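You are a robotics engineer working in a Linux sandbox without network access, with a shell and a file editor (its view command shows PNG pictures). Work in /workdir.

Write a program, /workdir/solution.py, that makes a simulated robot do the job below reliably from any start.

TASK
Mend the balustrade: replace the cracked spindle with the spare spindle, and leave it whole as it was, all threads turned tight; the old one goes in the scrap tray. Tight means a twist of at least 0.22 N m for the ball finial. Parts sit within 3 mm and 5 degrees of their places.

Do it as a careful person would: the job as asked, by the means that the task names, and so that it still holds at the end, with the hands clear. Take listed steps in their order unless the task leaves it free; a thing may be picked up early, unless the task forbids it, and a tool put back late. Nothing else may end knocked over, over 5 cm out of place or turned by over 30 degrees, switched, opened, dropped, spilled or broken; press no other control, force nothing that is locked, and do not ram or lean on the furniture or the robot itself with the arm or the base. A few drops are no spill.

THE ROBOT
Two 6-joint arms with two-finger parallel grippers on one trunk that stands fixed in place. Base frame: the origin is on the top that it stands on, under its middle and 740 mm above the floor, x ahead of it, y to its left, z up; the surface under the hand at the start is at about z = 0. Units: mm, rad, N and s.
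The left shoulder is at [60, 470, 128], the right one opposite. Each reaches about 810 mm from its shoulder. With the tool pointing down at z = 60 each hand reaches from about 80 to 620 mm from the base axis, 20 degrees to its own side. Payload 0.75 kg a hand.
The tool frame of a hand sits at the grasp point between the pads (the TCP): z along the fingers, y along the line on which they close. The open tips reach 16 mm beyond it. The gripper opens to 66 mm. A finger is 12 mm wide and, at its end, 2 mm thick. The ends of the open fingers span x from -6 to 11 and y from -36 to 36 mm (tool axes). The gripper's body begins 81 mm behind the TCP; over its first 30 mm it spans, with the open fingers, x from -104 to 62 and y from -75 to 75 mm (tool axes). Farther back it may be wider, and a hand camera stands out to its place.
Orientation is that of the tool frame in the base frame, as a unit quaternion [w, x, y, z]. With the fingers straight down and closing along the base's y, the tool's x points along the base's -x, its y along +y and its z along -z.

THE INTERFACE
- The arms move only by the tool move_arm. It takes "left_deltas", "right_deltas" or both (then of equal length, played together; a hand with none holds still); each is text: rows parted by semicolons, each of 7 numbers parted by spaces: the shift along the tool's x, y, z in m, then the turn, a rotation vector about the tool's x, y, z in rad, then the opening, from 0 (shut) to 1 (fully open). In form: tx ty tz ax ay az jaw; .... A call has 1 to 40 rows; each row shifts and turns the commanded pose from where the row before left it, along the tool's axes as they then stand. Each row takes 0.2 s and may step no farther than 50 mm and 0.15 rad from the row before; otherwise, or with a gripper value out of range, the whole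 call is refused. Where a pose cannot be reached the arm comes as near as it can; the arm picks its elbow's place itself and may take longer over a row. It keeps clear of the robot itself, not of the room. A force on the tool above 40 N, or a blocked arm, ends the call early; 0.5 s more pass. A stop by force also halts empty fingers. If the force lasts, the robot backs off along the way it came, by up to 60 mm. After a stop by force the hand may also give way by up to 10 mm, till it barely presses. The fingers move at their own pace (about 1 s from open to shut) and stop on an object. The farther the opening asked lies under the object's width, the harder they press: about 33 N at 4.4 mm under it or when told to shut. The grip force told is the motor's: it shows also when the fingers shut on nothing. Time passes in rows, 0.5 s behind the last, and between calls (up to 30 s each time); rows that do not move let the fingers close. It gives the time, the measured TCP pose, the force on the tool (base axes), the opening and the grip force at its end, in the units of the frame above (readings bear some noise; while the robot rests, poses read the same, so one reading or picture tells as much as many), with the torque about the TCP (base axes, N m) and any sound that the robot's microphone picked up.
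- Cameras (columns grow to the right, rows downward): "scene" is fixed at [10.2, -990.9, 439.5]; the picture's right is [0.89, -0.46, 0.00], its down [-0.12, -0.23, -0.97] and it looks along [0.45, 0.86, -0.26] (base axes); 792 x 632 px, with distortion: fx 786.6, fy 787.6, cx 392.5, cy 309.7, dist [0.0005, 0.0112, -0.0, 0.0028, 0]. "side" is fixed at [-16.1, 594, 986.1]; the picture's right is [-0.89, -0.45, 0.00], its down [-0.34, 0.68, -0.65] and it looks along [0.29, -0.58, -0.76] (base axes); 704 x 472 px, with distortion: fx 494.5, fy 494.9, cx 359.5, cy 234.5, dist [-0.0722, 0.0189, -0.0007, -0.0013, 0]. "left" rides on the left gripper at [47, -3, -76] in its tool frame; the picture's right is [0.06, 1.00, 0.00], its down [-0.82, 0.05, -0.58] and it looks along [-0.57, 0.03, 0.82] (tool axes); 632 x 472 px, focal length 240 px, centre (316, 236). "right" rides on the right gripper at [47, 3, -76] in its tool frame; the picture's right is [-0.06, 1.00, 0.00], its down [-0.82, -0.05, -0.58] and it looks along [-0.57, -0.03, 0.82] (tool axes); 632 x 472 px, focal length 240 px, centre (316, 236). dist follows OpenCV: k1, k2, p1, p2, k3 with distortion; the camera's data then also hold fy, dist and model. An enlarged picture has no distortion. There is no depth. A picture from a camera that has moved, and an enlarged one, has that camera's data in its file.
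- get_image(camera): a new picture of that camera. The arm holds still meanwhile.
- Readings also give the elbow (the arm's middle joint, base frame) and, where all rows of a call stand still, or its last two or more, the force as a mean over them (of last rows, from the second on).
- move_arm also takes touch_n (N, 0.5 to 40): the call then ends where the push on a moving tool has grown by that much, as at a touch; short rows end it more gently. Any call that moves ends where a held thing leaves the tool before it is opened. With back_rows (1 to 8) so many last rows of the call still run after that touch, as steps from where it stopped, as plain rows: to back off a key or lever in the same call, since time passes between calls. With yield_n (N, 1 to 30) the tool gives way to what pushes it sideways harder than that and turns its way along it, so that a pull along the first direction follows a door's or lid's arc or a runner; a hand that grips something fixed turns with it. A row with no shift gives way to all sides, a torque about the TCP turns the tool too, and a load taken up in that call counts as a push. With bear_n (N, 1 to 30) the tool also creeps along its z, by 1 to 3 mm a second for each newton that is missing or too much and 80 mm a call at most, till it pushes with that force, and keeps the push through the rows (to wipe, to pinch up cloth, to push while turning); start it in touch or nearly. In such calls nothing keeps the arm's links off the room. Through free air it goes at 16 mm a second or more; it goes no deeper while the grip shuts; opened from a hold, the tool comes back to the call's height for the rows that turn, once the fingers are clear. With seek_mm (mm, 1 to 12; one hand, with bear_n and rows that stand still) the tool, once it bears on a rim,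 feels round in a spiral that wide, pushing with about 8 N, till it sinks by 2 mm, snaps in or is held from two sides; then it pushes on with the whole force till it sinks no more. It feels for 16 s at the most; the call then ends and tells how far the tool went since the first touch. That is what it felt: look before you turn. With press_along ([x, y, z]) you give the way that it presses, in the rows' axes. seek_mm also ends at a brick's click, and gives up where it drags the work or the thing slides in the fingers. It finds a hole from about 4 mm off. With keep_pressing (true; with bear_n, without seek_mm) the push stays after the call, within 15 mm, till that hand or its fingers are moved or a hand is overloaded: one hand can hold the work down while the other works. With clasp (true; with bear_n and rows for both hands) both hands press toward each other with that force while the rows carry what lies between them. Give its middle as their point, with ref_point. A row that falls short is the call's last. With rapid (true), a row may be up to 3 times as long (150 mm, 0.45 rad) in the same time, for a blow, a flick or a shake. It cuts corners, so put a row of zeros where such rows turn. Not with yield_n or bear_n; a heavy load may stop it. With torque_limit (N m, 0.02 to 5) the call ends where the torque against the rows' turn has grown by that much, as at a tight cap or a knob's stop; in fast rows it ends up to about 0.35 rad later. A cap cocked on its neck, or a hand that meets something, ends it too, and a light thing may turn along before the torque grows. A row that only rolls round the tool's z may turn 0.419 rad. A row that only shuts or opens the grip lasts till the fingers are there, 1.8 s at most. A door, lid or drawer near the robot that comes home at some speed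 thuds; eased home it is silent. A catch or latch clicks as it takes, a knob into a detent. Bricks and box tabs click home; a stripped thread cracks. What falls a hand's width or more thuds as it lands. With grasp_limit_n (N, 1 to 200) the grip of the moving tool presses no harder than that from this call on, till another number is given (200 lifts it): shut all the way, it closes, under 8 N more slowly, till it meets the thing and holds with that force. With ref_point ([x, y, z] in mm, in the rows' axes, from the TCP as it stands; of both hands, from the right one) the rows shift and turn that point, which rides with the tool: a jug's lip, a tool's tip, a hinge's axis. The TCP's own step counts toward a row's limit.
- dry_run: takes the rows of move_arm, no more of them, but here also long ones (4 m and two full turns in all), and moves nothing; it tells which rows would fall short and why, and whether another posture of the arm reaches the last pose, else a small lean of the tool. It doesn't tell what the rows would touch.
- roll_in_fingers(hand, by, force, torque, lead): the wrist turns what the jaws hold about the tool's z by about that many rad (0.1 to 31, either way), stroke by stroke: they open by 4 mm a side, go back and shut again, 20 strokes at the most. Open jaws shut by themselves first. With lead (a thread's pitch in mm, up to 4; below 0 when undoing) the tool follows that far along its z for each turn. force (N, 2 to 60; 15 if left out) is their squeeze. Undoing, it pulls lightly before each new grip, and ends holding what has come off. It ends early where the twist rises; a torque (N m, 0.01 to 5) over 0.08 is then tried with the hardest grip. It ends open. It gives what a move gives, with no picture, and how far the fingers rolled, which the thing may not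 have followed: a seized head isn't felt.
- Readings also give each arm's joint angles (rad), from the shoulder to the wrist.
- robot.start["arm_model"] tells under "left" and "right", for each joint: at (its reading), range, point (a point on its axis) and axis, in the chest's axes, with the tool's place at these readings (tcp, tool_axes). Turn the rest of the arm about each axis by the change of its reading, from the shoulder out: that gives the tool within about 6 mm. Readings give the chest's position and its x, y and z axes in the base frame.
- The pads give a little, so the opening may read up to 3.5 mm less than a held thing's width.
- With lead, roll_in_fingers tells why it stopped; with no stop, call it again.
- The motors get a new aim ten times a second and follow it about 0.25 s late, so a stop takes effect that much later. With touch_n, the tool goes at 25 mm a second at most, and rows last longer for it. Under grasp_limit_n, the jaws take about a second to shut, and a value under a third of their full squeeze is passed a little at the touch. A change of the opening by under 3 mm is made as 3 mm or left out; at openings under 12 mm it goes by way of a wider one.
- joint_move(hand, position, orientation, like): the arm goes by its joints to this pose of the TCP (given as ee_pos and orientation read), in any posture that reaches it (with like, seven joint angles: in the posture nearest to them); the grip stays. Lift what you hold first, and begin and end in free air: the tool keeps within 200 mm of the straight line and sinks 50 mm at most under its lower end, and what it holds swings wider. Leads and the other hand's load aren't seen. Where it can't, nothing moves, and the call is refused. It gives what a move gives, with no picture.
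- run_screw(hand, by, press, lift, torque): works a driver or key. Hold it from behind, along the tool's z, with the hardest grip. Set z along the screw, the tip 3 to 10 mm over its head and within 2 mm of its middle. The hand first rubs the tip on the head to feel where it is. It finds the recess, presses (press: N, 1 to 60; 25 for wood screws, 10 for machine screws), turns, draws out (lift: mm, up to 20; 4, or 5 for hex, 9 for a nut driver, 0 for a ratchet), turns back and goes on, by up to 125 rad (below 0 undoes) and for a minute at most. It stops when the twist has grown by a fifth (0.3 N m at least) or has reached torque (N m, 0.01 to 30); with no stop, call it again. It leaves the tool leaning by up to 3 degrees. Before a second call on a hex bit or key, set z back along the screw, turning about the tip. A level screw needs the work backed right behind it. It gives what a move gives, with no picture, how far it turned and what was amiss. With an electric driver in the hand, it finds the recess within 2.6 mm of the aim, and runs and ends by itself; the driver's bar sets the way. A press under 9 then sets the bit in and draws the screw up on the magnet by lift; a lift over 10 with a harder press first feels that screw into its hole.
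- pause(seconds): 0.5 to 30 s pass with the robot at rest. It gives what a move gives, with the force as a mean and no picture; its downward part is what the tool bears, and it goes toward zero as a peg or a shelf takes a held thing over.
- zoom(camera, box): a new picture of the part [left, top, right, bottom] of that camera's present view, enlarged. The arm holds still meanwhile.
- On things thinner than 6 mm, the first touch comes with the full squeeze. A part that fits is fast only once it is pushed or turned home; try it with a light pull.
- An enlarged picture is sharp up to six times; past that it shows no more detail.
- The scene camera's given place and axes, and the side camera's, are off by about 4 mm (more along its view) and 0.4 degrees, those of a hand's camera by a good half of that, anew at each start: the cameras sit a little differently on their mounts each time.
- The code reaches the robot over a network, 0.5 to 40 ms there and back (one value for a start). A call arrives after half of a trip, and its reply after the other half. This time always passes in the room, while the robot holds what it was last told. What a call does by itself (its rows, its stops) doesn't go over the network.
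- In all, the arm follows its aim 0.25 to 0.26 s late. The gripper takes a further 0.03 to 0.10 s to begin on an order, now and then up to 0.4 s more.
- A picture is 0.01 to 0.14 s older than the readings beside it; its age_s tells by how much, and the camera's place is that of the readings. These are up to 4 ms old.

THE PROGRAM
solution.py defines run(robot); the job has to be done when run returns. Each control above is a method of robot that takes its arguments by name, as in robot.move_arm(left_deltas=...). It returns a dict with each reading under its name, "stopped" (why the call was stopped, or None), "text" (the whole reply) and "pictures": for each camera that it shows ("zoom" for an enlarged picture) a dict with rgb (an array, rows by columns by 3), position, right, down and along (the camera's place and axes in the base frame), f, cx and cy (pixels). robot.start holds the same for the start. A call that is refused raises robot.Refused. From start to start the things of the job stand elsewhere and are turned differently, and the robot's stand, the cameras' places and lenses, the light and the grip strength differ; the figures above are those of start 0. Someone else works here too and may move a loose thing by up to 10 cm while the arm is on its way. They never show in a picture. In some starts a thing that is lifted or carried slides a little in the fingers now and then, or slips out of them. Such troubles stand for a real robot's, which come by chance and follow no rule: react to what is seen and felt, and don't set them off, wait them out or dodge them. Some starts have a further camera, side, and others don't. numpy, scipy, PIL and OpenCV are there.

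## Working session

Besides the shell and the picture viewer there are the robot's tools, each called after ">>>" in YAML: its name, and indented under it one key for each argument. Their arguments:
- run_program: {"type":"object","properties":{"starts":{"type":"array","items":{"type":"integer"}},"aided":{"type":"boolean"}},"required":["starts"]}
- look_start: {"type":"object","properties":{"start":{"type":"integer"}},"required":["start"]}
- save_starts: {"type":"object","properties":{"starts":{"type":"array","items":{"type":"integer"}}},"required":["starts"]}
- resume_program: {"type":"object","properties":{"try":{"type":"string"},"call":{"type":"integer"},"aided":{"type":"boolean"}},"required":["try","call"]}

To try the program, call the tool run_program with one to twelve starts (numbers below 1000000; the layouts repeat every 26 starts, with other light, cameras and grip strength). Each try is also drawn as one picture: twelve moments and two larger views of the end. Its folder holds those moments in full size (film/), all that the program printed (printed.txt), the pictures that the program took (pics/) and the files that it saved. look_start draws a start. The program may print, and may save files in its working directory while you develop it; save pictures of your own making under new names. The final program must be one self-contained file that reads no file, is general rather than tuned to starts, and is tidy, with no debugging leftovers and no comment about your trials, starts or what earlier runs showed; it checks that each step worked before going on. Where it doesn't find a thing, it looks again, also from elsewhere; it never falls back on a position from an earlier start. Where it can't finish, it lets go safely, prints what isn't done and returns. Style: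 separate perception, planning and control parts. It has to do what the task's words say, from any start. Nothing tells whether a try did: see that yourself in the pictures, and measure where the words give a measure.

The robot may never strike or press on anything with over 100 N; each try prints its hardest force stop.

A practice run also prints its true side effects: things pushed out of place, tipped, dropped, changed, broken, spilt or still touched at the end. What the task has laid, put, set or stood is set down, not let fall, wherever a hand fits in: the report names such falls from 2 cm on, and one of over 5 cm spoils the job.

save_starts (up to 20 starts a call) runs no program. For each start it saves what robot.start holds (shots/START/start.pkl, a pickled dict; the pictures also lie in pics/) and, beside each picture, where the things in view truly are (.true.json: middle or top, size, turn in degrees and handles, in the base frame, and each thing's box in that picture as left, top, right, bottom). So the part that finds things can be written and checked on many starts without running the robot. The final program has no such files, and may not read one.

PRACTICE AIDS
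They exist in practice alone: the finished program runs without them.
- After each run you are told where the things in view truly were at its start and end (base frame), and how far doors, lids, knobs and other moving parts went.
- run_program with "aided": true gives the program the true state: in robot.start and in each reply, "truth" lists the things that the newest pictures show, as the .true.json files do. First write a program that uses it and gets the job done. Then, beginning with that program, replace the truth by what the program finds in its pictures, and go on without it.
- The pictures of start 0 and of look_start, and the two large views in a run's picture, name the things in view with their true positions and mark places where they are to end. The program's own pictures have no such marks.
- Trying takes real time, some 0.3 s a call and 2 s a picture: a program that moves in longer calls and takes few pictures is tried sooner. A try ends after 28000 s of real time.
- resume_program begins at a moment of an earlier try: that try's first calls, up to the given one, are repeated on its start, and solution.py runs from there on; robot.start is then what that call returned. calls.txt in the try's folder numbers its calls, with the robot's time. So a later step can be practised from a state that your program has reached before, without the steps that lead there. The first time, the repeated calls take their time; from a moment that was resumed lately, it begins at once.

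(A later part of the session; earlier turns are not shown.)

```bash
cd /workdir && cat src/g_plan.py src/h_arm.py src/z_debug.py
```

```text
# ======================================================================================
# Planning: poses of the hand, routes and places to set things down
# ======================================================================================

HAND_POINTS = np.array([[x, y, z] for xs, ys, z in (((-6, 11), (-36, 0, 36), 16), ((-25, 25), (-68, 0, 68), -55),
                                                    ((-35, 0, 30, 62), (-75, -37, 0, 37, 75), -78),
                                                    ((-118, -90, -60), (-30, 0, 30), -95), ((-122,), (-30, 0, 30), -130))
                        for x in xs for y in ys], float)
FINGER_TIPS = np.array([[-2.1, 0, 16.5], [8.1, 0, 16.5], [-10, 0, -6], [14, 0, -14]])
TURNS = np.array([0, 40, -40, 80, -80, 120, -120, 160, -160]) * DEG


def hand_pose(position, facing, lean=0.0):
    """Fingers down, the camera looking along the heading `facing` and the fingers leaning that way too."""
    return frame(position, rot_z(facing) @ rot([0, -lean, 0]) @ np.diag([-1.0, 1.0, -1.0]))


def facing_of(pose):
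    return np.arctan2(-pose[1, 0], -pose[0, 0])


def raised(pose, height):
    return shifted(pose, UP * max(height - pose[2, 3], 0))


def backed(pose, distance):
    return pose @ frame((0, 0, -distance))


def upright(place, grip, facing):
    """The tool's pose that stands a held, round thing upright at a place."""
    tool = hand_pose((0, 0, 0), facing)
    tool = frame((0, 0, 0), turning((tool @ grip)[:3, 2], UP)) @ tool
    return shifted(tool, place - (tool @ grip)[:3, 3])


def swept_points(part=None, grip=np.eye(4)):
    """Points that outline the hand and its load, in the tool's frame."""
    if part is None:
        return HAND_POINTS
    corners = np.mgrid[:2, :2, :2].reshape(3, -1).T * np.ptp(part.hull, axis=0) + part.hull.min(0)
    ribs = [np.linspace(corners[a], corners[a | bit], 12) for a in range(8) for bit in (1, 2, 4) if not a & bit]
    return np.vstack([HAND_POINTS, apply(grip, np.vstack(ribs))])


def plan_route(room, hand, end):
    """Poses that lead up, across and to above the end, as low and short as leaves room all the way."""
    start, points, options = hand.pose, swept_points(hand.load, hand.grip), []
    for lift in np.arange(0, 330, 20.0):
        height = min(start[2, 3], end[2, 3]) + lift
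        for lane in (None, -60, 60, -100, 100):
            ways = []
            for pose in (start, end):
                top = raised(pose, height)
                aside = [0 if lane is None else lane - pose[0, 3], 0, 0]
                corner = top if lane is None or hand.reaches(top) else shifted(pose, aside)
                ways.append([corner, shifted(top, aside)])
            poses = ways[0] + ways[1][::-1]
            if not hand.reaches(*(pose for pose in poses if not np.allclose(pose, start))):
                continue
            way = [pose for a, b in zip([start, *poses], [*poses, end]) for pose in hand.line(a, b)]
            swept = np.array([apply(pose, points) for pose in way])
            parts, unknown = room.clearances(swept)
            low = np.linalg.norm(np.diff(swept[:, 0, :2], axis=0), axis=1) @ (swept[1:, :, 2].min(1) < 145)
            crowding = np.sum(3 * np.maximum(20 - parts, 0) ** 2 + np.maximum(24 - unknown, 0) ** 2)
            options.append((crowding + 15 * len(way) + max(low - 60, 0) + (0 if lane is None else 60), poses))
        if options and min(option[0] for option in options) < 2 * lift + np.linalg.norm((end - start)[:2, 3]):
            break
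    return min(options, key=lambda option: option[0], default=(0, None))[1]


def plan_lookout(room, hand, place, height, facing):
    """A pose to look at a place from: above it, or as near to that as the arm reaches with room around it."""
    points, back = swept_points(hand.load, hand.grip), -rot_z(hand.bearing(place))[:, 0]
    poses = [hand_pose(place * [1, 1, 0] + (height + lift) * UP + shift * back + [ahead, 0, 0], facing)
             for shift in range(0, 500, 20) for lift, ahead in ((0, 0), (50, 0), (0, 80), (100, 0))]
    return next((pose for pose in poses if hand.reaches(pose) and room.clearance(apply(pose, points)) > 15), hand.pose)


def plan_parking(room, hand, part, grip, near):
    """The tool's pose for standing a held finial or rail on the table near a place, with room around it."""
    if isinstance(part, Rail):
        tools = [frame(axes=rot_z(heading(part.pose) + turn)) @ inverse(grip) for turn in TURNS / 2]
    else:
        tools = [upright(np.zeros(3), grip, hand.bearing(near) + turn) for turn in TURNS]
    points, places, options = swept_points(part, grip), room.free_places(), []
    places = places[np.linalg.norm((places - near)[:, :2], axis=1) < 400]
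    for rank, tool in enumerate(tools):
        room_left = room.clearance(places[:, None] + apply(tool, points))
        score = np.minimum(room_left, 40) - 0.06 * np.linalg.norm((places - near)[:, :2], axis=1) - 1.5 * rank
        options += [(score[k], tool, places[k]) for k in np.flatnonzero(room_left > 10)]
    for _, tool, place in sorted(options, key=lambda option: -option[0]):
        if hand.reaches(shifted(tool, place), raised(shifted(tool, place), 230)):
            return shifted(tool, place)
    return None


def list_beds(room, hand, near, count=12):
    """Free stretches of the table in the hand's reach, the nearest first, as poses whose y runs along them."""
    places, line = room.free_places()[::3], np.outer(np.linspace(-70, 70, 8), [0, 1, 0])
    beds = (frame(place, rot_z(turn)) for place in places[np.argsort(np.linalg.norm(places - near, axis=1))]
            for turn in (0, 90 * DEG))
    beds = (bed for bed in beds
            if room.clearance(apply(bed, line)) > 45 and hand.reaches(hand_pose(bed[:3, 3] + 200 * UP, 0)))
    return [bed for _, bed in zip(range(count), beds)]


def plan_laying(room, hand, beds):
    """Poses that set a held spindle's foot on one of the beds and then let it swing down flat along the bed's y."""
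    foot = apply(hand.grip, -TENON * UP)
    length, backward = np.linalg.norm(foot), foot[0] > 0
    slant = np.clip(38 * DEG - np.arctan2(abs(foot[0]), foot[2]), 0, 34 * DEG)
    ends = [hand_pose(apply(bed, [0, side * offset, 18]), heading(bed) + side * (90 if backward else -90) * DEG,
                      -lean if backward else lean)
            for bed in beds for lean in (slant, slant / 2) for offset in (45, 30) for side in (-1, 1)]
    end = roomiest(room, hand, ends, 110)
    if end is None:
        return None
    ahead = rot_z(facing_of(end))[:, 0] * (1 if backward else -1)
    flat = np.arcsin(14 / length)
    steep = max(np.arcsin(-(end[:3, :3] @ foot)[2] / length), flat)
    return [shifted(end, length * ((np.cos(slope) - np.cos(flat)) * ahead + (np.sin(slope) - np.sin(flat)) * UP))
            for slope in np.linspace(steep, flat, 6)]


def slanting_grasps(part, height, leans):
    """Poses that take a lying, round thing at a height along its axis, the fingers leaning toward its foot."""
    point, floor = apply(part.pose, height * UP), apply(part.pose, part.hull)[:, 2].min()
    footward = np.arctan2(-part.pose[1, 2], -part.pose[0, 2])
    poses = [hand_pose(point, footward + np.pi * (lean < 0), lean * DEG) for lean in leans]
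    return [backed(pose, max(0, max(floor, 0) + 2 - apply(pose, FINGER_TIPS)[:, 2].min()) / -pose[2, 2]) for pose in poses]


def list_grasps(hand, part):
    """Poses of the hand that take a part, the best first."""
    bearing = hand.bearing(part.place)
    if isinstance(part, Rail):
        return [part.pose @ hand_pose(19.5 * UP, hand.inward() + turn) for turn in (0, np.pi)]
    if isinstance(part, Finial):
        if part.lies:
            return slanting_grasps(part, BALL_HEIGHT, (48, 42, -38))
        facings = [-np.sign(part.place[1]) * 90 * DEG] if part.seated else bearing + TURNS
        return [hand_pose(part.place + (BALL_HEIGHT + 2) * UP, facing) for facing in facings]
    sound = part.shapes[0].stuff == 'pale'
    if part.lies:
        return slanting_grasps(part, COLLAR, (-32, 45, -25, 35) if sound else (-15, 15, -1, 0, 30, 45))
    collar = apply(part.pose, COLLAR * UP)
    straight = [hand_pose(collar + 2 * UP, bearing + turn) for turn in TURNS]
    return straight * sound + [backed(hand_pose(collar, bearing, lean * DEG), 4) for lean in range(14, 36, 2)]


def roomiest(room, hand, poses, hover=40.0, points=HAND_POINTS):
    """Of poses in the order of preference, one that the hand reaches with the most room around it."""
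    poses = [pose for pose in poses if hand.reaches(pose, backed(pose, 40), shifted(pose, hover * UP))]
    scores = [min(room.clearance(apply(pose, points), 4), 35) - rank / len(poses) * 8 for rank, pose in enumerate(poses)]
    return poses[int(np.argmax(scores))] if poses else None


# ======================================================================================
# Control
# ======================================================================================


class Trouble(Exception):
    """A step did not work."""


class Slip(Trouble):
    def __init__(self, part):
        super().__init__(f'the {part.name} slipped out of the fingers')
        self.part = part


# Which parts of the pose (shift x, y, z, turn x, y, z) a move corrects from the readings.
FREE, BLIND = np.ones(6), np.zeros(6)
GUIDED, STEERED = np.array([1, 1, 0, 1, 1, 1]), np.array([1, 1, 0, 0, 0, 1])


class Arm:
    """Moves one tool to true poses in the work frame, in spite of its joints' friction."""
    FULL_GAP = 66.0

    def __init__(self, robot, side):
        self.robot, self.side, self.sign = robot, side, 1 if side == 'left' else -1
        chest = frame(robot.start['chest position'], np.array(robot.start['chest axes']).T)
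        self.kinematics = Kinematics(robot.start['arm_model'][side], chest)
        self.calibration = Calibration(self.kinematics, np.eye(4))
        self.opening, self.squeeze = self.FULL_GAP, 200
        self.lead, self.roughness = np.zeros(6), np.ones(6)
        self.note(robot.start)
        self.aimed = self.reading

    def note(self, reply):
        w, *xyz = reply[f'{self.side}_orientation']
        self.reading = frame(reply[f'{self.side}_ee_pos'], Rotation.from_quat([*xyz, w]).as_matrix())
        self.gap = reply[f'{self.side}_finger_gap']
        self.push, self.torque = reply[f'{self.side}_ft_force'][2], reply[f'{self.side}_moment'][2]
        self.stopped = reply['stopped']

    @property
    def pose(self):
        return self.calibration.true(self.reading)

    def angles(self, reading):
        return self.kinematics.solve(reading, False)

    def reaches(self, *poses):
        return all(self.kinematics.solve(self.calibration.aim(pose)) is not None for pose in poses)

    def shoulder(self):
        return apply(self.calibration.base(), self.kinematics.shoulder)

    def bearing(self, point):
        """The heading from the shoulder to a point: facing that way, the wrist is in the middle of its range."""
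        away = point - self.shoulder()
        return np.arctan2(away[1], away[0])

    def inward(self):
        """The heading along the rail that leads away from this arm."""
        return np.copysign(90 * DEG, self.bearing(np.zeros(3)))

    def between(self, start, end, pace):
        """Readings along a straight line, turning the way that the wrist allows."""
        roll = self.angles(end)[5] - self.angles(start)[5]
        roll *= np.sign(self.kinematics.axes[5] @ self.kinematics.home[:3, 2])
        swing = rotvec(end[:3, :3] @ rot_z(-roll) @ start[:3, :3].T)
        shift = end[:3, 3] - start[:3, 3]
        turn = np.linalg.norm(swing + roll * start[:3, 2]) + 0.3 * np.linalg.norm(swing)
        count = int(np.ceil(max(np.linalg.norm(shift) / pace, turn / 0.11, 1e-6)))
        return [frame(start[:3, 3] + share * shift, rot(share * swing) @ start[:3, :3] @ rot_z(share * roll))
                for share in np.arange(1, count + 1) / count]

    def line(self, start, end):
        """Roughly the poses that a move between two poses passes."""
        base = self.calibration.base()
        return [base @ pose for pose in self.between(inverse(base) @ start, inverse(base) @ end, 15)]

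    def friction(self, reading):
        """By how much each joint trails its command; the shoulder's friction grows with its load."""
        stretch = np.linalg.norm(reading[:2, 3] - self.kinematics.shoulder[:2])
        return self.roughness * [3.5, np.clip(0.04 * stretch - 7, 4, 14), 5.5, 1.2, 1.2, 4.0] / 1000

    def command(self, reading):
        """What the motors are told for the arm to stand at this reading."""
        return nudged(reading, self.kinematics.jacobian(self.angles(reading)) @ (self.lead * self.friction(reading)))

    def row(self, step=np.eye(4)):
        numbers = [*step[:3, 3] / 1000, *rotvec(step[:3, :3]), self.opening / self.FULL_GAP]
        return ' '.join(f'{number:.6f}' for number in numbers)

    def play(self, rows, **options):
        for first in range(0, len(rows), 40):
            deltas = {f'{self.side}_deltas': '; '.join(rows[first:first + 40])}
            self.note(self.robot.move_arm(**deltas, grasp_limit_n=self.squeeze, **options))
            if self.stopped:
                self.lead, self.aimed = np.zeros(6), self.reading
                return

    def move(self, *poses, pace=30.0, mode=FREE):
        """Go through the poses in straight lines, at `pace` mm a row."""
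        last = nudged(self.aimed, mode * difference(self.reading, self.aimed))
        rows, told, start = [], self.command(last), self.angles(last)
        for pose in poses:
            for reading in self.between(last, self.calibration.aim(pose), pace):
                self.lead = np.clip(self.lead + (self.angles(reading) - self.angles(last)) / 0.0025, -1, 1)
                rows.append(self.row(inverse(told) @ self.command(reading)))
                last, told = reading, self.command(reading)
        self.aimed = last
        self.play(rows + [self.row()] * (len(rows) > 2))
        if self.stopped:
            raise Trouble(f'the {self.side} arm was stopped: {self.stopped}')
        if mode is FREE and np.abs(self.angles(last) - start).max() < 0.06:
            short = (self.angles(last) - self.angles(self.reading)) * self.lead * (np.abs(self.lead) > 0.9)
            self.roughness = np.clip(self.roughness * (1 + 0.12 * np.clip(short / self.friction(last), -1, 1)), 0.6, 1.8)

    def miss(self, pose):
        """How far the tool is from a pose, in mm and degrees."""
        step = difference(pose, self.pose)
        return np.linalg.norm(step[:3]), np.linalg.norm(step[3:]) / DEG

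    def settle(self, pose, within=(2.0, 0.8), tries=4):
        """Correct the tool's pose in free air until it is near enough."""
        for _ in range(tries):
            if np.all(np.less(self.miss(pose), within)):
                return
            self.move(pose, pace=15)

    def approach(self, pose, distances=(16, 9, 5, 2, 0)):
        """Close in along the fingers in short steps, so that the joints keep turning one way."""
        for distance in distances:
            self.move(backed(pose, distance), pace=12)

    def sink(self, start, depth, mode=GUIDED, force=4.0):
        """Go down from a pose in short steps, until the tool meets something or is told to be `depth` lower."""
        heights, idle = [self.pose[2, 3]] * 5, self.push
        for count, step in enumerate(np.arange(2.0, depth + 1, 2)):
            self.move(shifted(start, -step * UP), pace=4, mode=mode)
            heights.append(self.pose[2, 3])
            pressing = self.push - idle > force and heights[-3] - heights[-1] < 1.5
            if count and pressing or count > 3 and heights[-6] - heights[-1] < 2:
                return

    def set_jaws(self, opening, squeeze=200):
        self.opening, self.squeeze = opening, squeeze
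        self.play([self.row()] * 3)

    def twist(self, angle, rise=0.0, step=0.35, **options):
        """Turn the downward tool anticlockwise about its own axis while it rises."""
        count = int(np.ceil(abs(angle) / step))
        self.aimed = self.aimed @ frame((0, 0, -rise), rot_z(-angle))
        self.play([self.row(frame((0, 0, -rise / count), rot_z(-angle / count)))] * count, **options)


class Hand(Arm):
    """An arm with its camera and what it holds."""

    def __init__(self, robot, side):
        self.load, self.grip = None, np.eye(4)
        self.mount, self.table = CAMERA_MOUNTS[side], np.zeros(3)
        super().__init__(robot, side)

    def snap(self):
        return View(self.robot.get_image(camera=self.side)['pictures'][self.side])

    def play(self, rows, **options):
        super().play(rows, **options)
        if self.load and self.gap < 0.6 * self.load.width:
            part, self.load = self.load, None
            raise Slip(part)
        if self.load:
            self.load.pose = self.pose @ self.grip

    def take(self, part, squeeze=200):
        self.set_jaws(0, squeeze)
        if not -6 < self.gap - part.width < 4:
            self.set_jaws(min(part.width + 24, self.FULL_GAP))
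            raise Trouble(f'the fingers did not close on the {part.name}')
        part.measured = False
        self.load, self.grip = part, inverse(self.pose) @ part.pose

    def holds_aslant(self):
        return self.grip[2, 2] > -np.cos(12 * DEG)

    def let_go(self):
        part, self.load = self.load, None
        self.set_jaws(part.width + 20)

    def back_off(self, height=45.0):
        self.move(shifted(self.pose, height * UP), pace=15)

    def ease_off(self):
        """Stop pressing, and come up a little the way the tool went down."""
        self.move(shifted(self.calibration.true(self.aimed), 12 * UP), pace=5, mode=BLIND)

    def rise(self, height):
        """Draw the load straight up, pulling harder step by step if it sticks."""
        start = self.pose
        for step in (*range(4, int(height), 6), height, height):
            if self.pose[2, 3] < start[2, 3] + step - 3:
                self.move(shifted(start, min(step, self.pose[2, 3] - start[2, 3] + 8) * UP), pace=6)
        self.settle(shifted(start, height * UP), (3, 1.5), 3)
        if self.pose[2, 3] < start[2, 3] + height - 6:
            raise Trouble(f'the {self.load.name} is stuck')

    def comes_up(self):
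        """Try the load with a light pull, and ease off again if it is fast."""
        before, aimed = self.pose, self.calibration.true(self.aimed)
        self.move(shifted(before, 6 * UP), mode=BLIND)
        if self.pose[2, 3] > before[2, 3] + 1.5:
            return True
        self.move(aimed, mode=BLIND)
        return False


# ---- development only
import pickle, traceback, time as _time
np.set_printoptions(linewidth=220, suppress=True, precision=1)
_LOG = open('log.txt', 'w')
_S = dict(n=0, pics=0, truth=None, B=None, last=None)
def dbg(*a):
    print('[%d]' % _S['n'], *a, file=_LOG, flush=True)
def _f(P):
    return '%s rv%s' % (P[:3, 3], rotvec(P[:3, :3]) / DEG)
def _hp(P):
    return '%s face %.1f tilt %.1f' % (P[:3, 3], np.arctan2(-P[1, 0], -P[0, 0]) / DEG, np.arccos(min(1, -P[2, 2])) / DEG)
class _Proxy:
    def __init__(self, robot):
        self._r, self.start, self.Refused = robot, robot.start, robot.Refused
        if robot.start.get('truth'):
            _S['truth'] = robot.start['truth']
            t = [t for t in _S['truth'] if t['name'] == 'top rail']
            _S['B'] = np.array([*t[0]['centre'][:2], 0]) if t else None
    def __getattr__(self, name):
        def call(**k):
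            r = getattr(self._r, name)(**k); _S['n'] += 1
            if r.get('truth'): _S['truth'] = r['truth']
            if 'time_s' in r: _S['last'] = r
            opts = {a: b for a, b in k.items() if 'deltas' not in a}
            lines = [l for l in r['text'].split('\n') if l and not l.startswith(('left', 'right', 'time_s', 'chest', 'truth', 'picture'))]
            if name not in ('move_arm', 'get_image', 'zoom') or r['stopped'] or set(opts) - {'grasp_limit_n', 'camera', 'box', 'torque_limit'} or 'sound' in r['text']:
                h = k.get('hand') or ('left' if 'left_deltas' in k else 'right')
                dbg('  CALL', name, opts, '|', ' '.join(lines)[:600], '| F', r.get(h + '_ft_force'), 'M', r.get(h + '_moment'), 'gap', r.get(h + '_finger_gap'), r.get(h + '_finger_force'))
            return r
        return call
def _truth(near=None, names=None):
    if _S['truth'] is None or _S['B'] is None: return ''
    T = [(np.array(t['centre']) - _S['B'], t) for t in _S['truth'] if 'centre' in t and (names is None or t['name'] in names)]
    if near is not None: T = sorted(T, key=lambda a: np.linalg.norm(a[0] - near))[:1]
    return '; '.join('%s %s yaw %s tilt %s' % (t['name'], c, t.get('yaw'), t.get('tilt')) for c, t in T)
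def _wrap(owner, name, after):
    fn = getattr(owner, name) if owner is not None else globals()[name]
    def w(*a, **k):
        n0 = _S['n']; out = fn(*a, **k); after(out, n0, *a, **k); return out
    if owner is None: globals()[name] = w
    else: setattr(owner, name, w)
def _overlay(view, camera, bodies, tag):
    im = view.rgb.clip(0, 255).astype('u1')[..., ::-1].copy(); im = cv2.resize(im, None, fx=2, fy=2, interpolation=cv2.INTER_CUBIC)
    try:
        o, l, p, a, w = expected_edges(view, camera, bodies); off, st = find_edges(view, p, a, w, 3)
        for q, f, s in zip(p, off, st):
            c = (0, 255, 0) if s > 0.3 and abs(f) < 1.2 else (0, 0, 255) if s > 0.3 else (255, 0, 255)
            cv2.circle(im, tuple(np.round((q * 2 + .5) * 8).astype(int)), 9, c, -1, cv2.LINE_AA, 3)
    except ValueError: pass
    cv2.imwrite('o%03d_%s.jpg' % (_S['n'], tag), im)
_SIGHTS = []
def _a_locate(out, n0, view, mount, tool, doubt, bodies):
    d = difference(out[0], tool)
    dbg('  locate', _hp(out[0]), 'corr', d[:3], d[3:] / DEG, 'n', out[2].matched, 'share %.2f' % out[2].share)
_wrap(None, 'locate_tool', _a_locate)
def _a_look(out, n0, job, hand, *a, **k):
    _overlay(out.view, out.camera, job.parts, 'look')
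    _SIGHTS.append((_S['n'], hand.side, out.view.rgb.astype('u1'), out.view.f, out.view.centre, out.camera, hand.mount, hand.gap, hand.table, _S['truth']))
_wrap(Scene, 'look', _a_look)
def _a_refine(out, n0, sights, body, others, *a, **k):
    d = difference(out[0], body.pose); c = np.vstack([s.hull() for s in body.shapes]); c = apply(out[0], (c.min(0) + c.max(0)) / 2)
    dbg('  refine', body.shapes[0].stuff, _f(out[0]), 'corr', d[:3], d[3:] / DEG, 'n', out[1].matched, 'share %.2f' % out[1].share, '| mid', c, _truth(c))
    _overlay(sights[0].view, sights[0].camera, [Body(body.shapes, out[0])] + [Body(o.shapes, o.pose, False) for o in others], 'fit_' + body.shapes[0].stuff)
_wrap(None, 'refine', _a_refine)
def _a_search(out, n0, sight, shapes, *a, **k):
    if out[0][0] > 0.15 and len(shapes) < 9: dbg('  search', shapes[0].stuff, ['%.2f %s %.0f' % (s, P[:3, 3], heading(P) / DEG) for s, P in out if s > 0.15])
_wrap(None, 'search', _a_search)
def _a_load(out, n0, scene, hand):
    p = hand.load; c = apply(p.pose, p.middle); d = difference(hand.grip, _S.get('grip', hand.grip))
    dbg('  load', p.name.split()[0], _f(p.pose), 'corr', d[:3], d[3:] / DEG, 'mid', c, _truth(c)); _S['grip'] = hand.grip
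_wrap(Scene, 'check_load', _a_load)
_wrap(Scene, 'greyness', lambda out, n0, *a: dbg('  greyness %.2f' % out))
for _n in ('spot', 'spot_seated', 'confirm'):
    _wrap(Scene, _n, lambda out, n0, scene, sight, p, *a, _n=_n: dbg('  ' + _n, p.name, out, _f(p.pose), 'tilt %.0f mid' % (tilt(p.pose) / DEG), apply(p.pose, p.middle), _truth(apply(p.pose, p.middle))))
_wrap(Arm, 'twist', lambda out, n0, arm, *a, **k: a[0] < 0 and dbg('  twisted', a, _hp(arm.pose), _S['last'][arm.side + '_ft_force'], _S['last'][arm.side + '_moment']))
_wrap(Arm, 'set_jaws', lambda out, n0, arm, *a, **k: False and dbg('  jaws', a, k, 'gap', arm.gap, _hp(arm.pose)))
def _trace(cls, names):
    for name in names:
        def make(fn, name):
            def w(*a, **k):
                dbg('>>', name, *[getattr(x, 'side', getattr(x, 'name', '')) for x in a[1:2]])
                try: return fn(*a, **k)
                except Trouble as e: dbg('TROUBLE in', name, e); raise
            return w
        setattr(cls, name, make(getattr(cls, name), name))
for _c in (Worker, Job):
    _trace(_c, [n for n, v in vars(_c).items() if callable(v) and not n.startswith('_') and n not in ('nearest_hands', 'employ', 'travel', 'rest', 'look_from', 'rail_hand', 'steps', 'regrip')])
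_move = Arm.move
def _logged_move(arm, *poses, **k):
    try: _move(arm, *poses, **k)
    finally:
        if arm.load and k.get('pace') == 4: dbg('    mv', _f(arm.load.pose), 'F', _S['last'][arm.side + '_ft_force'], 'want z %.1f' % (poses[-1] @ arm.grip)[2, 3])
Arm.move = _logged_move
def _a_route(out, n0, room, hand, end):
    if not out: return dbg('  no route', _hp(end))
    way = [p for a, b in zip([hand.pose, *out], [*out, end]) for p in hand.line(a, b)]
    pts = np.array([apply(p, swept_points(hand.load, hand.grip)) for p in way]); a, b = room.clearances(pts)
    mid = slice(2, -2) if len(way) > 6 else slice(None)
    dbg('  route', hand.side, ' '.join(dict.fromkeys(str(P[:3, 3].round().astype(int)) for P in out)), '->', _hp(end), 'room %.0f %.0f' % (a[mid].min(), min(b[mid].min(), 99)))
    if min(a[mid].min(), b[mid].min()) < 8:
        im = np.zeros((*room.bare.shape, 3), 'u1'); im[room.bare] = (60, 90, 30); im[room.to_unknown == 0] = (0, 0, 160)
        for k in range(len(room.LEVELS)): im[room.to_parts[k] == 0] = (50 + 40 * k,) * 3
        for p, x, y in zip(pts, a, b):
            c = room.cells(p); im[c[:, 1], c[:, 0]] = (0, 255, 255) if min(x, y) < 8 else (255, 120, 0)
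        cv2.imwrite('m%03d.png' % _S['n'], cv2.resize(im[::-1], None, fx=2, fy=2, interpolation=0))
_wrap(None, 'plan_route', _a_route)
_wrap(Hand, 'comes_up', lambda out, n0, hand: out and dbg('  comes up'))
_wrap(Hand, 'take', lambda out, n0, hand, part, *a: _S.update(grip=hand.grip) or dbg('  took', part.name, 'gap', hand.gap, 'grip', _f(hand.grip), hand.roughness) if part.place[2] < 100 or part.name != 'finial' else 0)
_run = run
def run(robot):
    try: _run(_Proxy(robot))
    except Exception:
        dbg(traceback.format_exc()); print(traceback.format_exc()[-200:])
    import os; dbg('END', os.getcwd(), _truth()); cv2.imwrite('end.jpg', robot.get_image(camera='scene')['pictures']['scene']['rgb'][..., ::-1])
    pickle.dump(_SIGHTS, open('sights.pkl', 'wb'))
```

>>> run_program:
  starts: [39,34,35]
  aided: true

```text
start 39: the program ran to its end; ended at 1452 s after 813 calls; force stops 5, the hardest at 56 N; side effects: none; picture: runs/013_start39/film.png
truly, at the start (base frame, mm): spindle middle [135.0, -13.0, 71.0], turned -90.0 degrees; spindle middle [135.0, -71.0, 71.0], turned -90.0 degrees; spare spindle middle [9.0, -256.0, 75.0], turned -102.0 degrees; spindle middle [135.0, -187.0, 71.0], turned -90.0 degrees; top rail middle [135.0, -100.0, 130.0], turned -90.0 degrees; ball finial middle [135.0, 45.0, 159.0], turned -90.0 degrees; ball finial middle [135.0, -245.0, 159.0], turned -90.0 degrees; cracked spindle middle [135.0, -129.0, 71.0], turned -90.0 degrees; gallery scrap top [135.0, 245.0, 4.0], turned -90.0 degrees; leaflet middle [392.0, -386.0, 133.0], turned -106.0 degrees; drilled block middle [9.0, -256.0, 13.0], turned -102.0 degrees; scrap tray middle [135.0, 245.0, 18.0], turned -90.0 degrees
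truly, at the end (base frame, mm): spindle middle [135.0, -13.0, 71.0], turned -90.0 degrees; spindle middle [135.0, -71.0, 71.0], turned -76.0 degrees; spare spindle middle [135.0, -129.0, 71.0], turned -113.0 degrees; spindle middle [135.0, -187.0, 71.0], turned -90.0 degrees; top rail middle [135.0, -101.0, 130.0], turned -90.0 degrees; ball finial middle [135.0, 45.0, 159.0], turned 90.0 degrees; ball finial middle [135.0, -245.0, 160.0], turned -6.0 degrees; cracked spindle middle [8.0, 197.0, 10.0], turned 177.0 degrees; gallery scrap top [136.0, 209.0, 4.0], turned -90.0 degrees; leaflet middle [392.0, -386.0, 133.0], turned -106.0 degrees; scrap tray middle [136.0, 209.0, 18.0], turned -90.0 degrees; drilled block middle [9.0, -256.0, 13.0], turned -102.0 degrees
Not done: put the cracked spindle in the tray, as the left arm was stopped: stopped in row 4 (left hand): the force on the tool passed its limit at 50 N (the readings are from after the stop); the commanded pose is now the measured one.

start 34: the program ran to its end; ended at 1240 s after 671 calls; force stops 0; side effects: none; picture: runs/013_start34/film.png
truly, at the start (base frame, mm): spindle middle [235.0, -13.0, 71.0], turned -90.0 degrees; spindle middle [235.0, -71.0, 71.0], turned -90.0 degrees; spare spindle middle [309.0, -367.0, 75.0], turned -96.0 degrees; spindle middle [235.0, -187.0, 71.0], turned -90.0 degrees; top rail middle [235.0, -100.0, 130.0], turned -90.0 degrees; ball finial middle [235.0, 45.0, 159.0], turned -90.0 degrees; ball finial middle [235.0, -245.0, 159.0], turned -90.0 degrees; cracked spindle middle [235.0, -129.0, 71.0], turned -90.0 degrees; gallery scrap top [235.0, 245.0, 4.0], turned -90.0 degrees; leaflet middle [481.0, -431.0, 133.0],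 turned -90.0 degrees; drilled block middle [309.0, -367.0, 13.0], turned -96.0 degrees; scrap tray middle [235.0, 245.0, 18.0], turned -90.0 degrees
truly, at the end (base frame, mm): spindle middle [235.0, -13.0, 71.0], turned -90.0 degrees; spindle middle [235.0, -71.0, 71.0], turned -90.0 degrees; spare spindle middle [235.0, -129.0, 71.0], turned -28.0 degrees; spindle middle [235.0, -187.0, 71.0], turned -90.0 degrees; top rail middle [234.0, -101.0, 130.0], turned -90.0 degrees; ball finial middle [235.0, 45.0, 159.0], turned 89.0 degrees; ball finial middle [235.0, -245.0, 160.0], turned 70.0 degrees; cracked spindle middle [237.0, 243.0, 14.0], turned 178.0 degrees; gallery scrap top [235.0, 245.0, 4.0], turned -90.0 degrees; drilled block middle [309.0, -367.0, 13.0], turned -96.0 degrees; leaflet middle [481.0, -431.0, 133.0], turned -90.0 degrees; scrap tray middle [235.0, 245.0, 18.0], turned -90.0 degrees

start 35: the program ran to its end; ended at 1245 s after 691 calls; force stops 1, the hardest at 54 N; side effects: none; picture: runs/013_start35/film.png
truly, at the start (base frame, mm): spindle middle [285.0, 37.0, 71.0], turned -90.0 degrees; spindle middle [285.0, -21.0, 71.0], turned -90.0 degrees; spare spindle middle [339.0, -344.0, 75.0], turned -87.0 degrees; spindle middle [285.0, -137.0, 71.0], turned -90.0 degrees; top rail middle [285.0, -50.0, 130.0], turned -90.0 degrees; ball finial middle [285.0, 95.0, 159.0], turned -90.0 degrees; ball finial middle [285.0, -195.0, 159.0], turned -90.0 degrees; cracked spindle middle [285.0, -79.0, 71.0], turned -90.0 degrees; gallery scrap top [285.0, 295.0, 4.0], turned -90.0 degrees; drilled block middle [339.0, -344.0, 13.0], turned -87.0 degrees; scrap tray middle [285.0, 295.0, 18.0],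 turned -90.0 degrees
truly, at the end (base frame, mm): spindle middle [285.0, 37.0, 71.0], turned -90.0 degrees; spindle middle [285.0, -21.0, 71.0], turned -90.0 degrees; spare spindle middle [285.0, -79.0, 71.0], turned -20.0 degrees; spindle middle [285.0, -137.0, 71.0], turned -90.0 degrees; top rail middle [285.0, -50.0, 130.0], turned -90.0 degrees; ball finial middle [285.0, 95.0, 159.0], turned 95.0 degrees; ball finial middle [285.0, -195.0, 160.0], turned 89.0 degrees; cracked spindle middle [284.0, 289.0, 14.0], turned 178.0 degrees; gallery scrap top [285.0, 295.0, 4.0], turned -90.0 degrees; drilled block middle [340.0, -344.0, 13.0], turned -87.0 degrees; scrap tray middle [285.0, 295.0, 18.0], turned -90.0 degrees
```

```bash
cd /workdir && cat scan.py; grep -n -E "TROUBLE|>> (discard|lay|in_tray|find|recover|finish|fit_spare|pass_on)|CALL" runs/013_start39/log.txt | cut -c1-260 | head -70
```

```text
import re,glob,sys,numpy as np
for run in sorted(glob.glob(f'runs/{sys.argv[1]}_start*'),key=lambda r:int(r.split('start')[1])):
    L=open(run+'/log.txt').read().split('\n'); step=''; offers={}; notes=[]; prev=''; k=0
    for l in L:
        m=re.match(r'\[(\d+)\] >> (\w+)',l)
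        if m:
            if m[2] in('fit_spare','fit_rail','screw_on'): k+=1; step=m[2][-4:]+str(k)
            elif m[2] in ('unscrew','lift_rail','discard'): step=m[2]
            if m[2]=='offer': offers[step]=offers.get(step,0)+1
        m=re.match(r'\[(\d+)\]\s+load (\S+).* corr \[(.*?)\] \[(.*?)\] (.*)',l) or (' locate ' in prev and re.match(r'\[(\d+)\]\s+refine (\w+).* corr \[(.*?)\] \[(.*?)\] (n \d+ share \S+)',l))
        if m:
            a=np.array(m[3].split(),float); b=np.array(m[4].split(),float)
            if np.abs(a).max()>2.5 or np.abs(b).max()>2.5: notes.append(f'  [{m[1]}] {step} {m[2]} corr {a} {b} {m[5][:110]}')
        if 'CALL' in l and 'torque' not in l or 'TROUBLE' in l: notes.append('  '+l[:200])
        prev=l
    print(run.split('/')[1],offers); print('\n'.join(notes[:int(sys.argv[2]) if len(sys.argv)>2 else 6])) if notes else 0
174:[294] >> discard
184:[316] >> find tray
205:[318] >> lay left
207:[327]   CALL move_arm {'grasp_limit_n': 10} | stops so far: 1, the hardest at 42 N stopped in row 2 (left hand): the force on the tool passed its limit at 42 N (the readings are from after the stop); the commanded pose is now the measured one | F [-0.3, 0.
208:[327] TROUBLE in lay the left arm was stopped: stopped in row 2 (left hand): the force on the tool passed its limit at 42 N (the readings are from after the stop); the commanded pose is now the measured one
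209:[327] TROUBLE in discard the left arm was stopped: stopped in row 2 (left hand): the force on the tool passed its limit at 42 N (the readings are from after the stop); the commanded pose is now the measured one
210:[327] >> recover 
211:[328] >> discard
213:[328] >> find tray
234:[331] >> lay left
236:[337]   CALL move_arm {'grasp_limit_n': 10} | stops so far: 2, the hardest at 49 N stopped in row 4 (left hand): the force on the tool passed its limit at 49 N (the readings are from after the stop); the commanded pose is now the measured one | F [0.0, 0.2
237:[337] TROUBLE in lay the left arm was stopped: stopped in row 4 (left hand): the force on the tool passed its limit at 49 N (the readings are from after the stop); the commanded pose is now the measured one
238:[337] TROUBLE in discard the left arm was stopped: stopped in row 4 (left hand): the force on the tool passed its limit at 49 N (the readings are from after the stop); the commanded pose is now the measured one
239:[337] >> recover 
240:[338] >> discard
242:[338] >> find tray
263:[341] >> lay left
265:[347]   CALL move_arm {'grasp_limit_n': 10} | stops so far: 3, the hardest at 56 N stopped in row 4 (left hand): the force on the tool passed its limit at 56 N (the readings are from after the stop); the commanded pose is now the measured one | F [-0.2, -0
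266:[347] TROUBLE in lay the left arm was stopped: stopped in row 4 (left hand): the force on the tool passed its limit at 56 N (the readings are from after the stop); the commanded pose is now the measured one
267:[347] TROUBLE in discard the left arm was stopped: stopped in row 4 (left hand): the force on the tool passed its limit at 56 N (the readings are from after the stop); the commanded pose is now the measured one
268:[347] >> recover 
269:[348] >> discard
271:[348] >> find tray
292:[351] >> lay left
294:[357]   CALL move_arm {'grasp_limit_n': 10} | stops so far: 4, the hardest at 56 N stopped in row 4 (left hand): the force on the tool passed its limit at 50 N (the readings are from after the stop); the commanded pose is now the measured one | F [-0.3, 1.
295:[357] TROUBLE in lay the left arm was stopped: stopped in row 4 (left hand): the force on the tool passed its limit at 50 N (the readings are from after the stop); the commanded pose is now the measured one
296:[357] TROUBLE in discard the left arm was stopped: stopped in row 4 (left hand): the force on the tool passed its limit at 50 N (the readings are from after the stop); the commanded pose is now the measured one
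297:[357] >> recover 
298:[358] >> discard
300:[358] >> find tray
321:[361] >> lay left
323:[367]   CALL move_arm {'grasp_limit_n': 10} | stops so far: 5, the hardest at 56 N stopped in row 4 (left hand): the force on the tool passed its limit at 50 N (the readings are from after the stop); the commanded pose is now the measured one | F [-1.1, 1.
324:[367] TROUBLE in lay the left arm was stopped: stopped in row 4 (left hand): the force on the tool passed its limit at 50 N (the readings are from after the stop); the commanded pose is now the measured one
325:[367] TROUBLE in discard the left arm was stopped: stopped in row 4 (left hand): the force on the tool passed its limit at 50 N (the readings are from after the stop); the commanded pose is now the measured one
326:[367] >> recover 
327:[368] >> finish
329:[368] >> lay left
332:[383] >> fit_spare
334:[383] >> find block with the spare
401:[454] >> find rail
415:[473]   CALL move_arm {'grasp_limit_n': 200} | stops so far: 5, the hardest at 56 N stopped in row 2 (right hand): the held thing left the tool; the commanded pose is now the measured one | F [-0.1, 0.3, -1.0] M [0.01, 0.01, 0.02] gap 0.0 24.0
416:[473] TROUBLE in pick_up the rail slipped out of the fingers
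417:[473] TROUBLE in fit_rail the rail slipped out of the fingers
418:[473] >> recover 
421:[475] >> find rail
483:[524] TROUBLE in fit_rail the rail did not go home
484:[524] >> recover 
531:[573] >> find finial
574:[656]   CALL move_arm {'grasp_limit_n': 12, 'torque_limit': 0.15} | stops so far: 5, the hardest at 56 N stopped in row 12 (right hand): the torque grew by the amount asked; the commanded pose is now the measured one | F [-0.9, 1.4, -0.2] M [0.0, 0.02, -0.
576:[660]   CALL move_arm {'grasp_limit_n': 12, 'torque_limit': 0.15} | stops so far: 5, the hardest at 56 N stopped in row 3 (right hand): the torque grew by the amount asked; the commanded pose is now the measured one | F [-0.7, -0.4, 0.3] M [0.03, -0.04, -0
598:[687] >> find finial
642:[774]   CALL move_arm {'grasp_limit_n': 12, 'torque_limit': 0.15} | stops so far: 5, the hardest at 56 N stopped in row 7 (left hand): the torque grew by the amount asked; the commanded pose is now the measured one | F [0.6, -0.5, 0.9] M [0.03, 0.02, -0.14
644:[778]   CALL move_arm {'grasp_limit_n': 12, 'torque_limit': 0.15} | stops so far: 5, the hardest at 56 N stopped in row 3 (left hand): the torque grew by the amount asked; the commanded pose is now the measured one | F [0.2, 0.5, -0.8] M [-0.06, -0.03, -0.
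660:[808] >> finish
```

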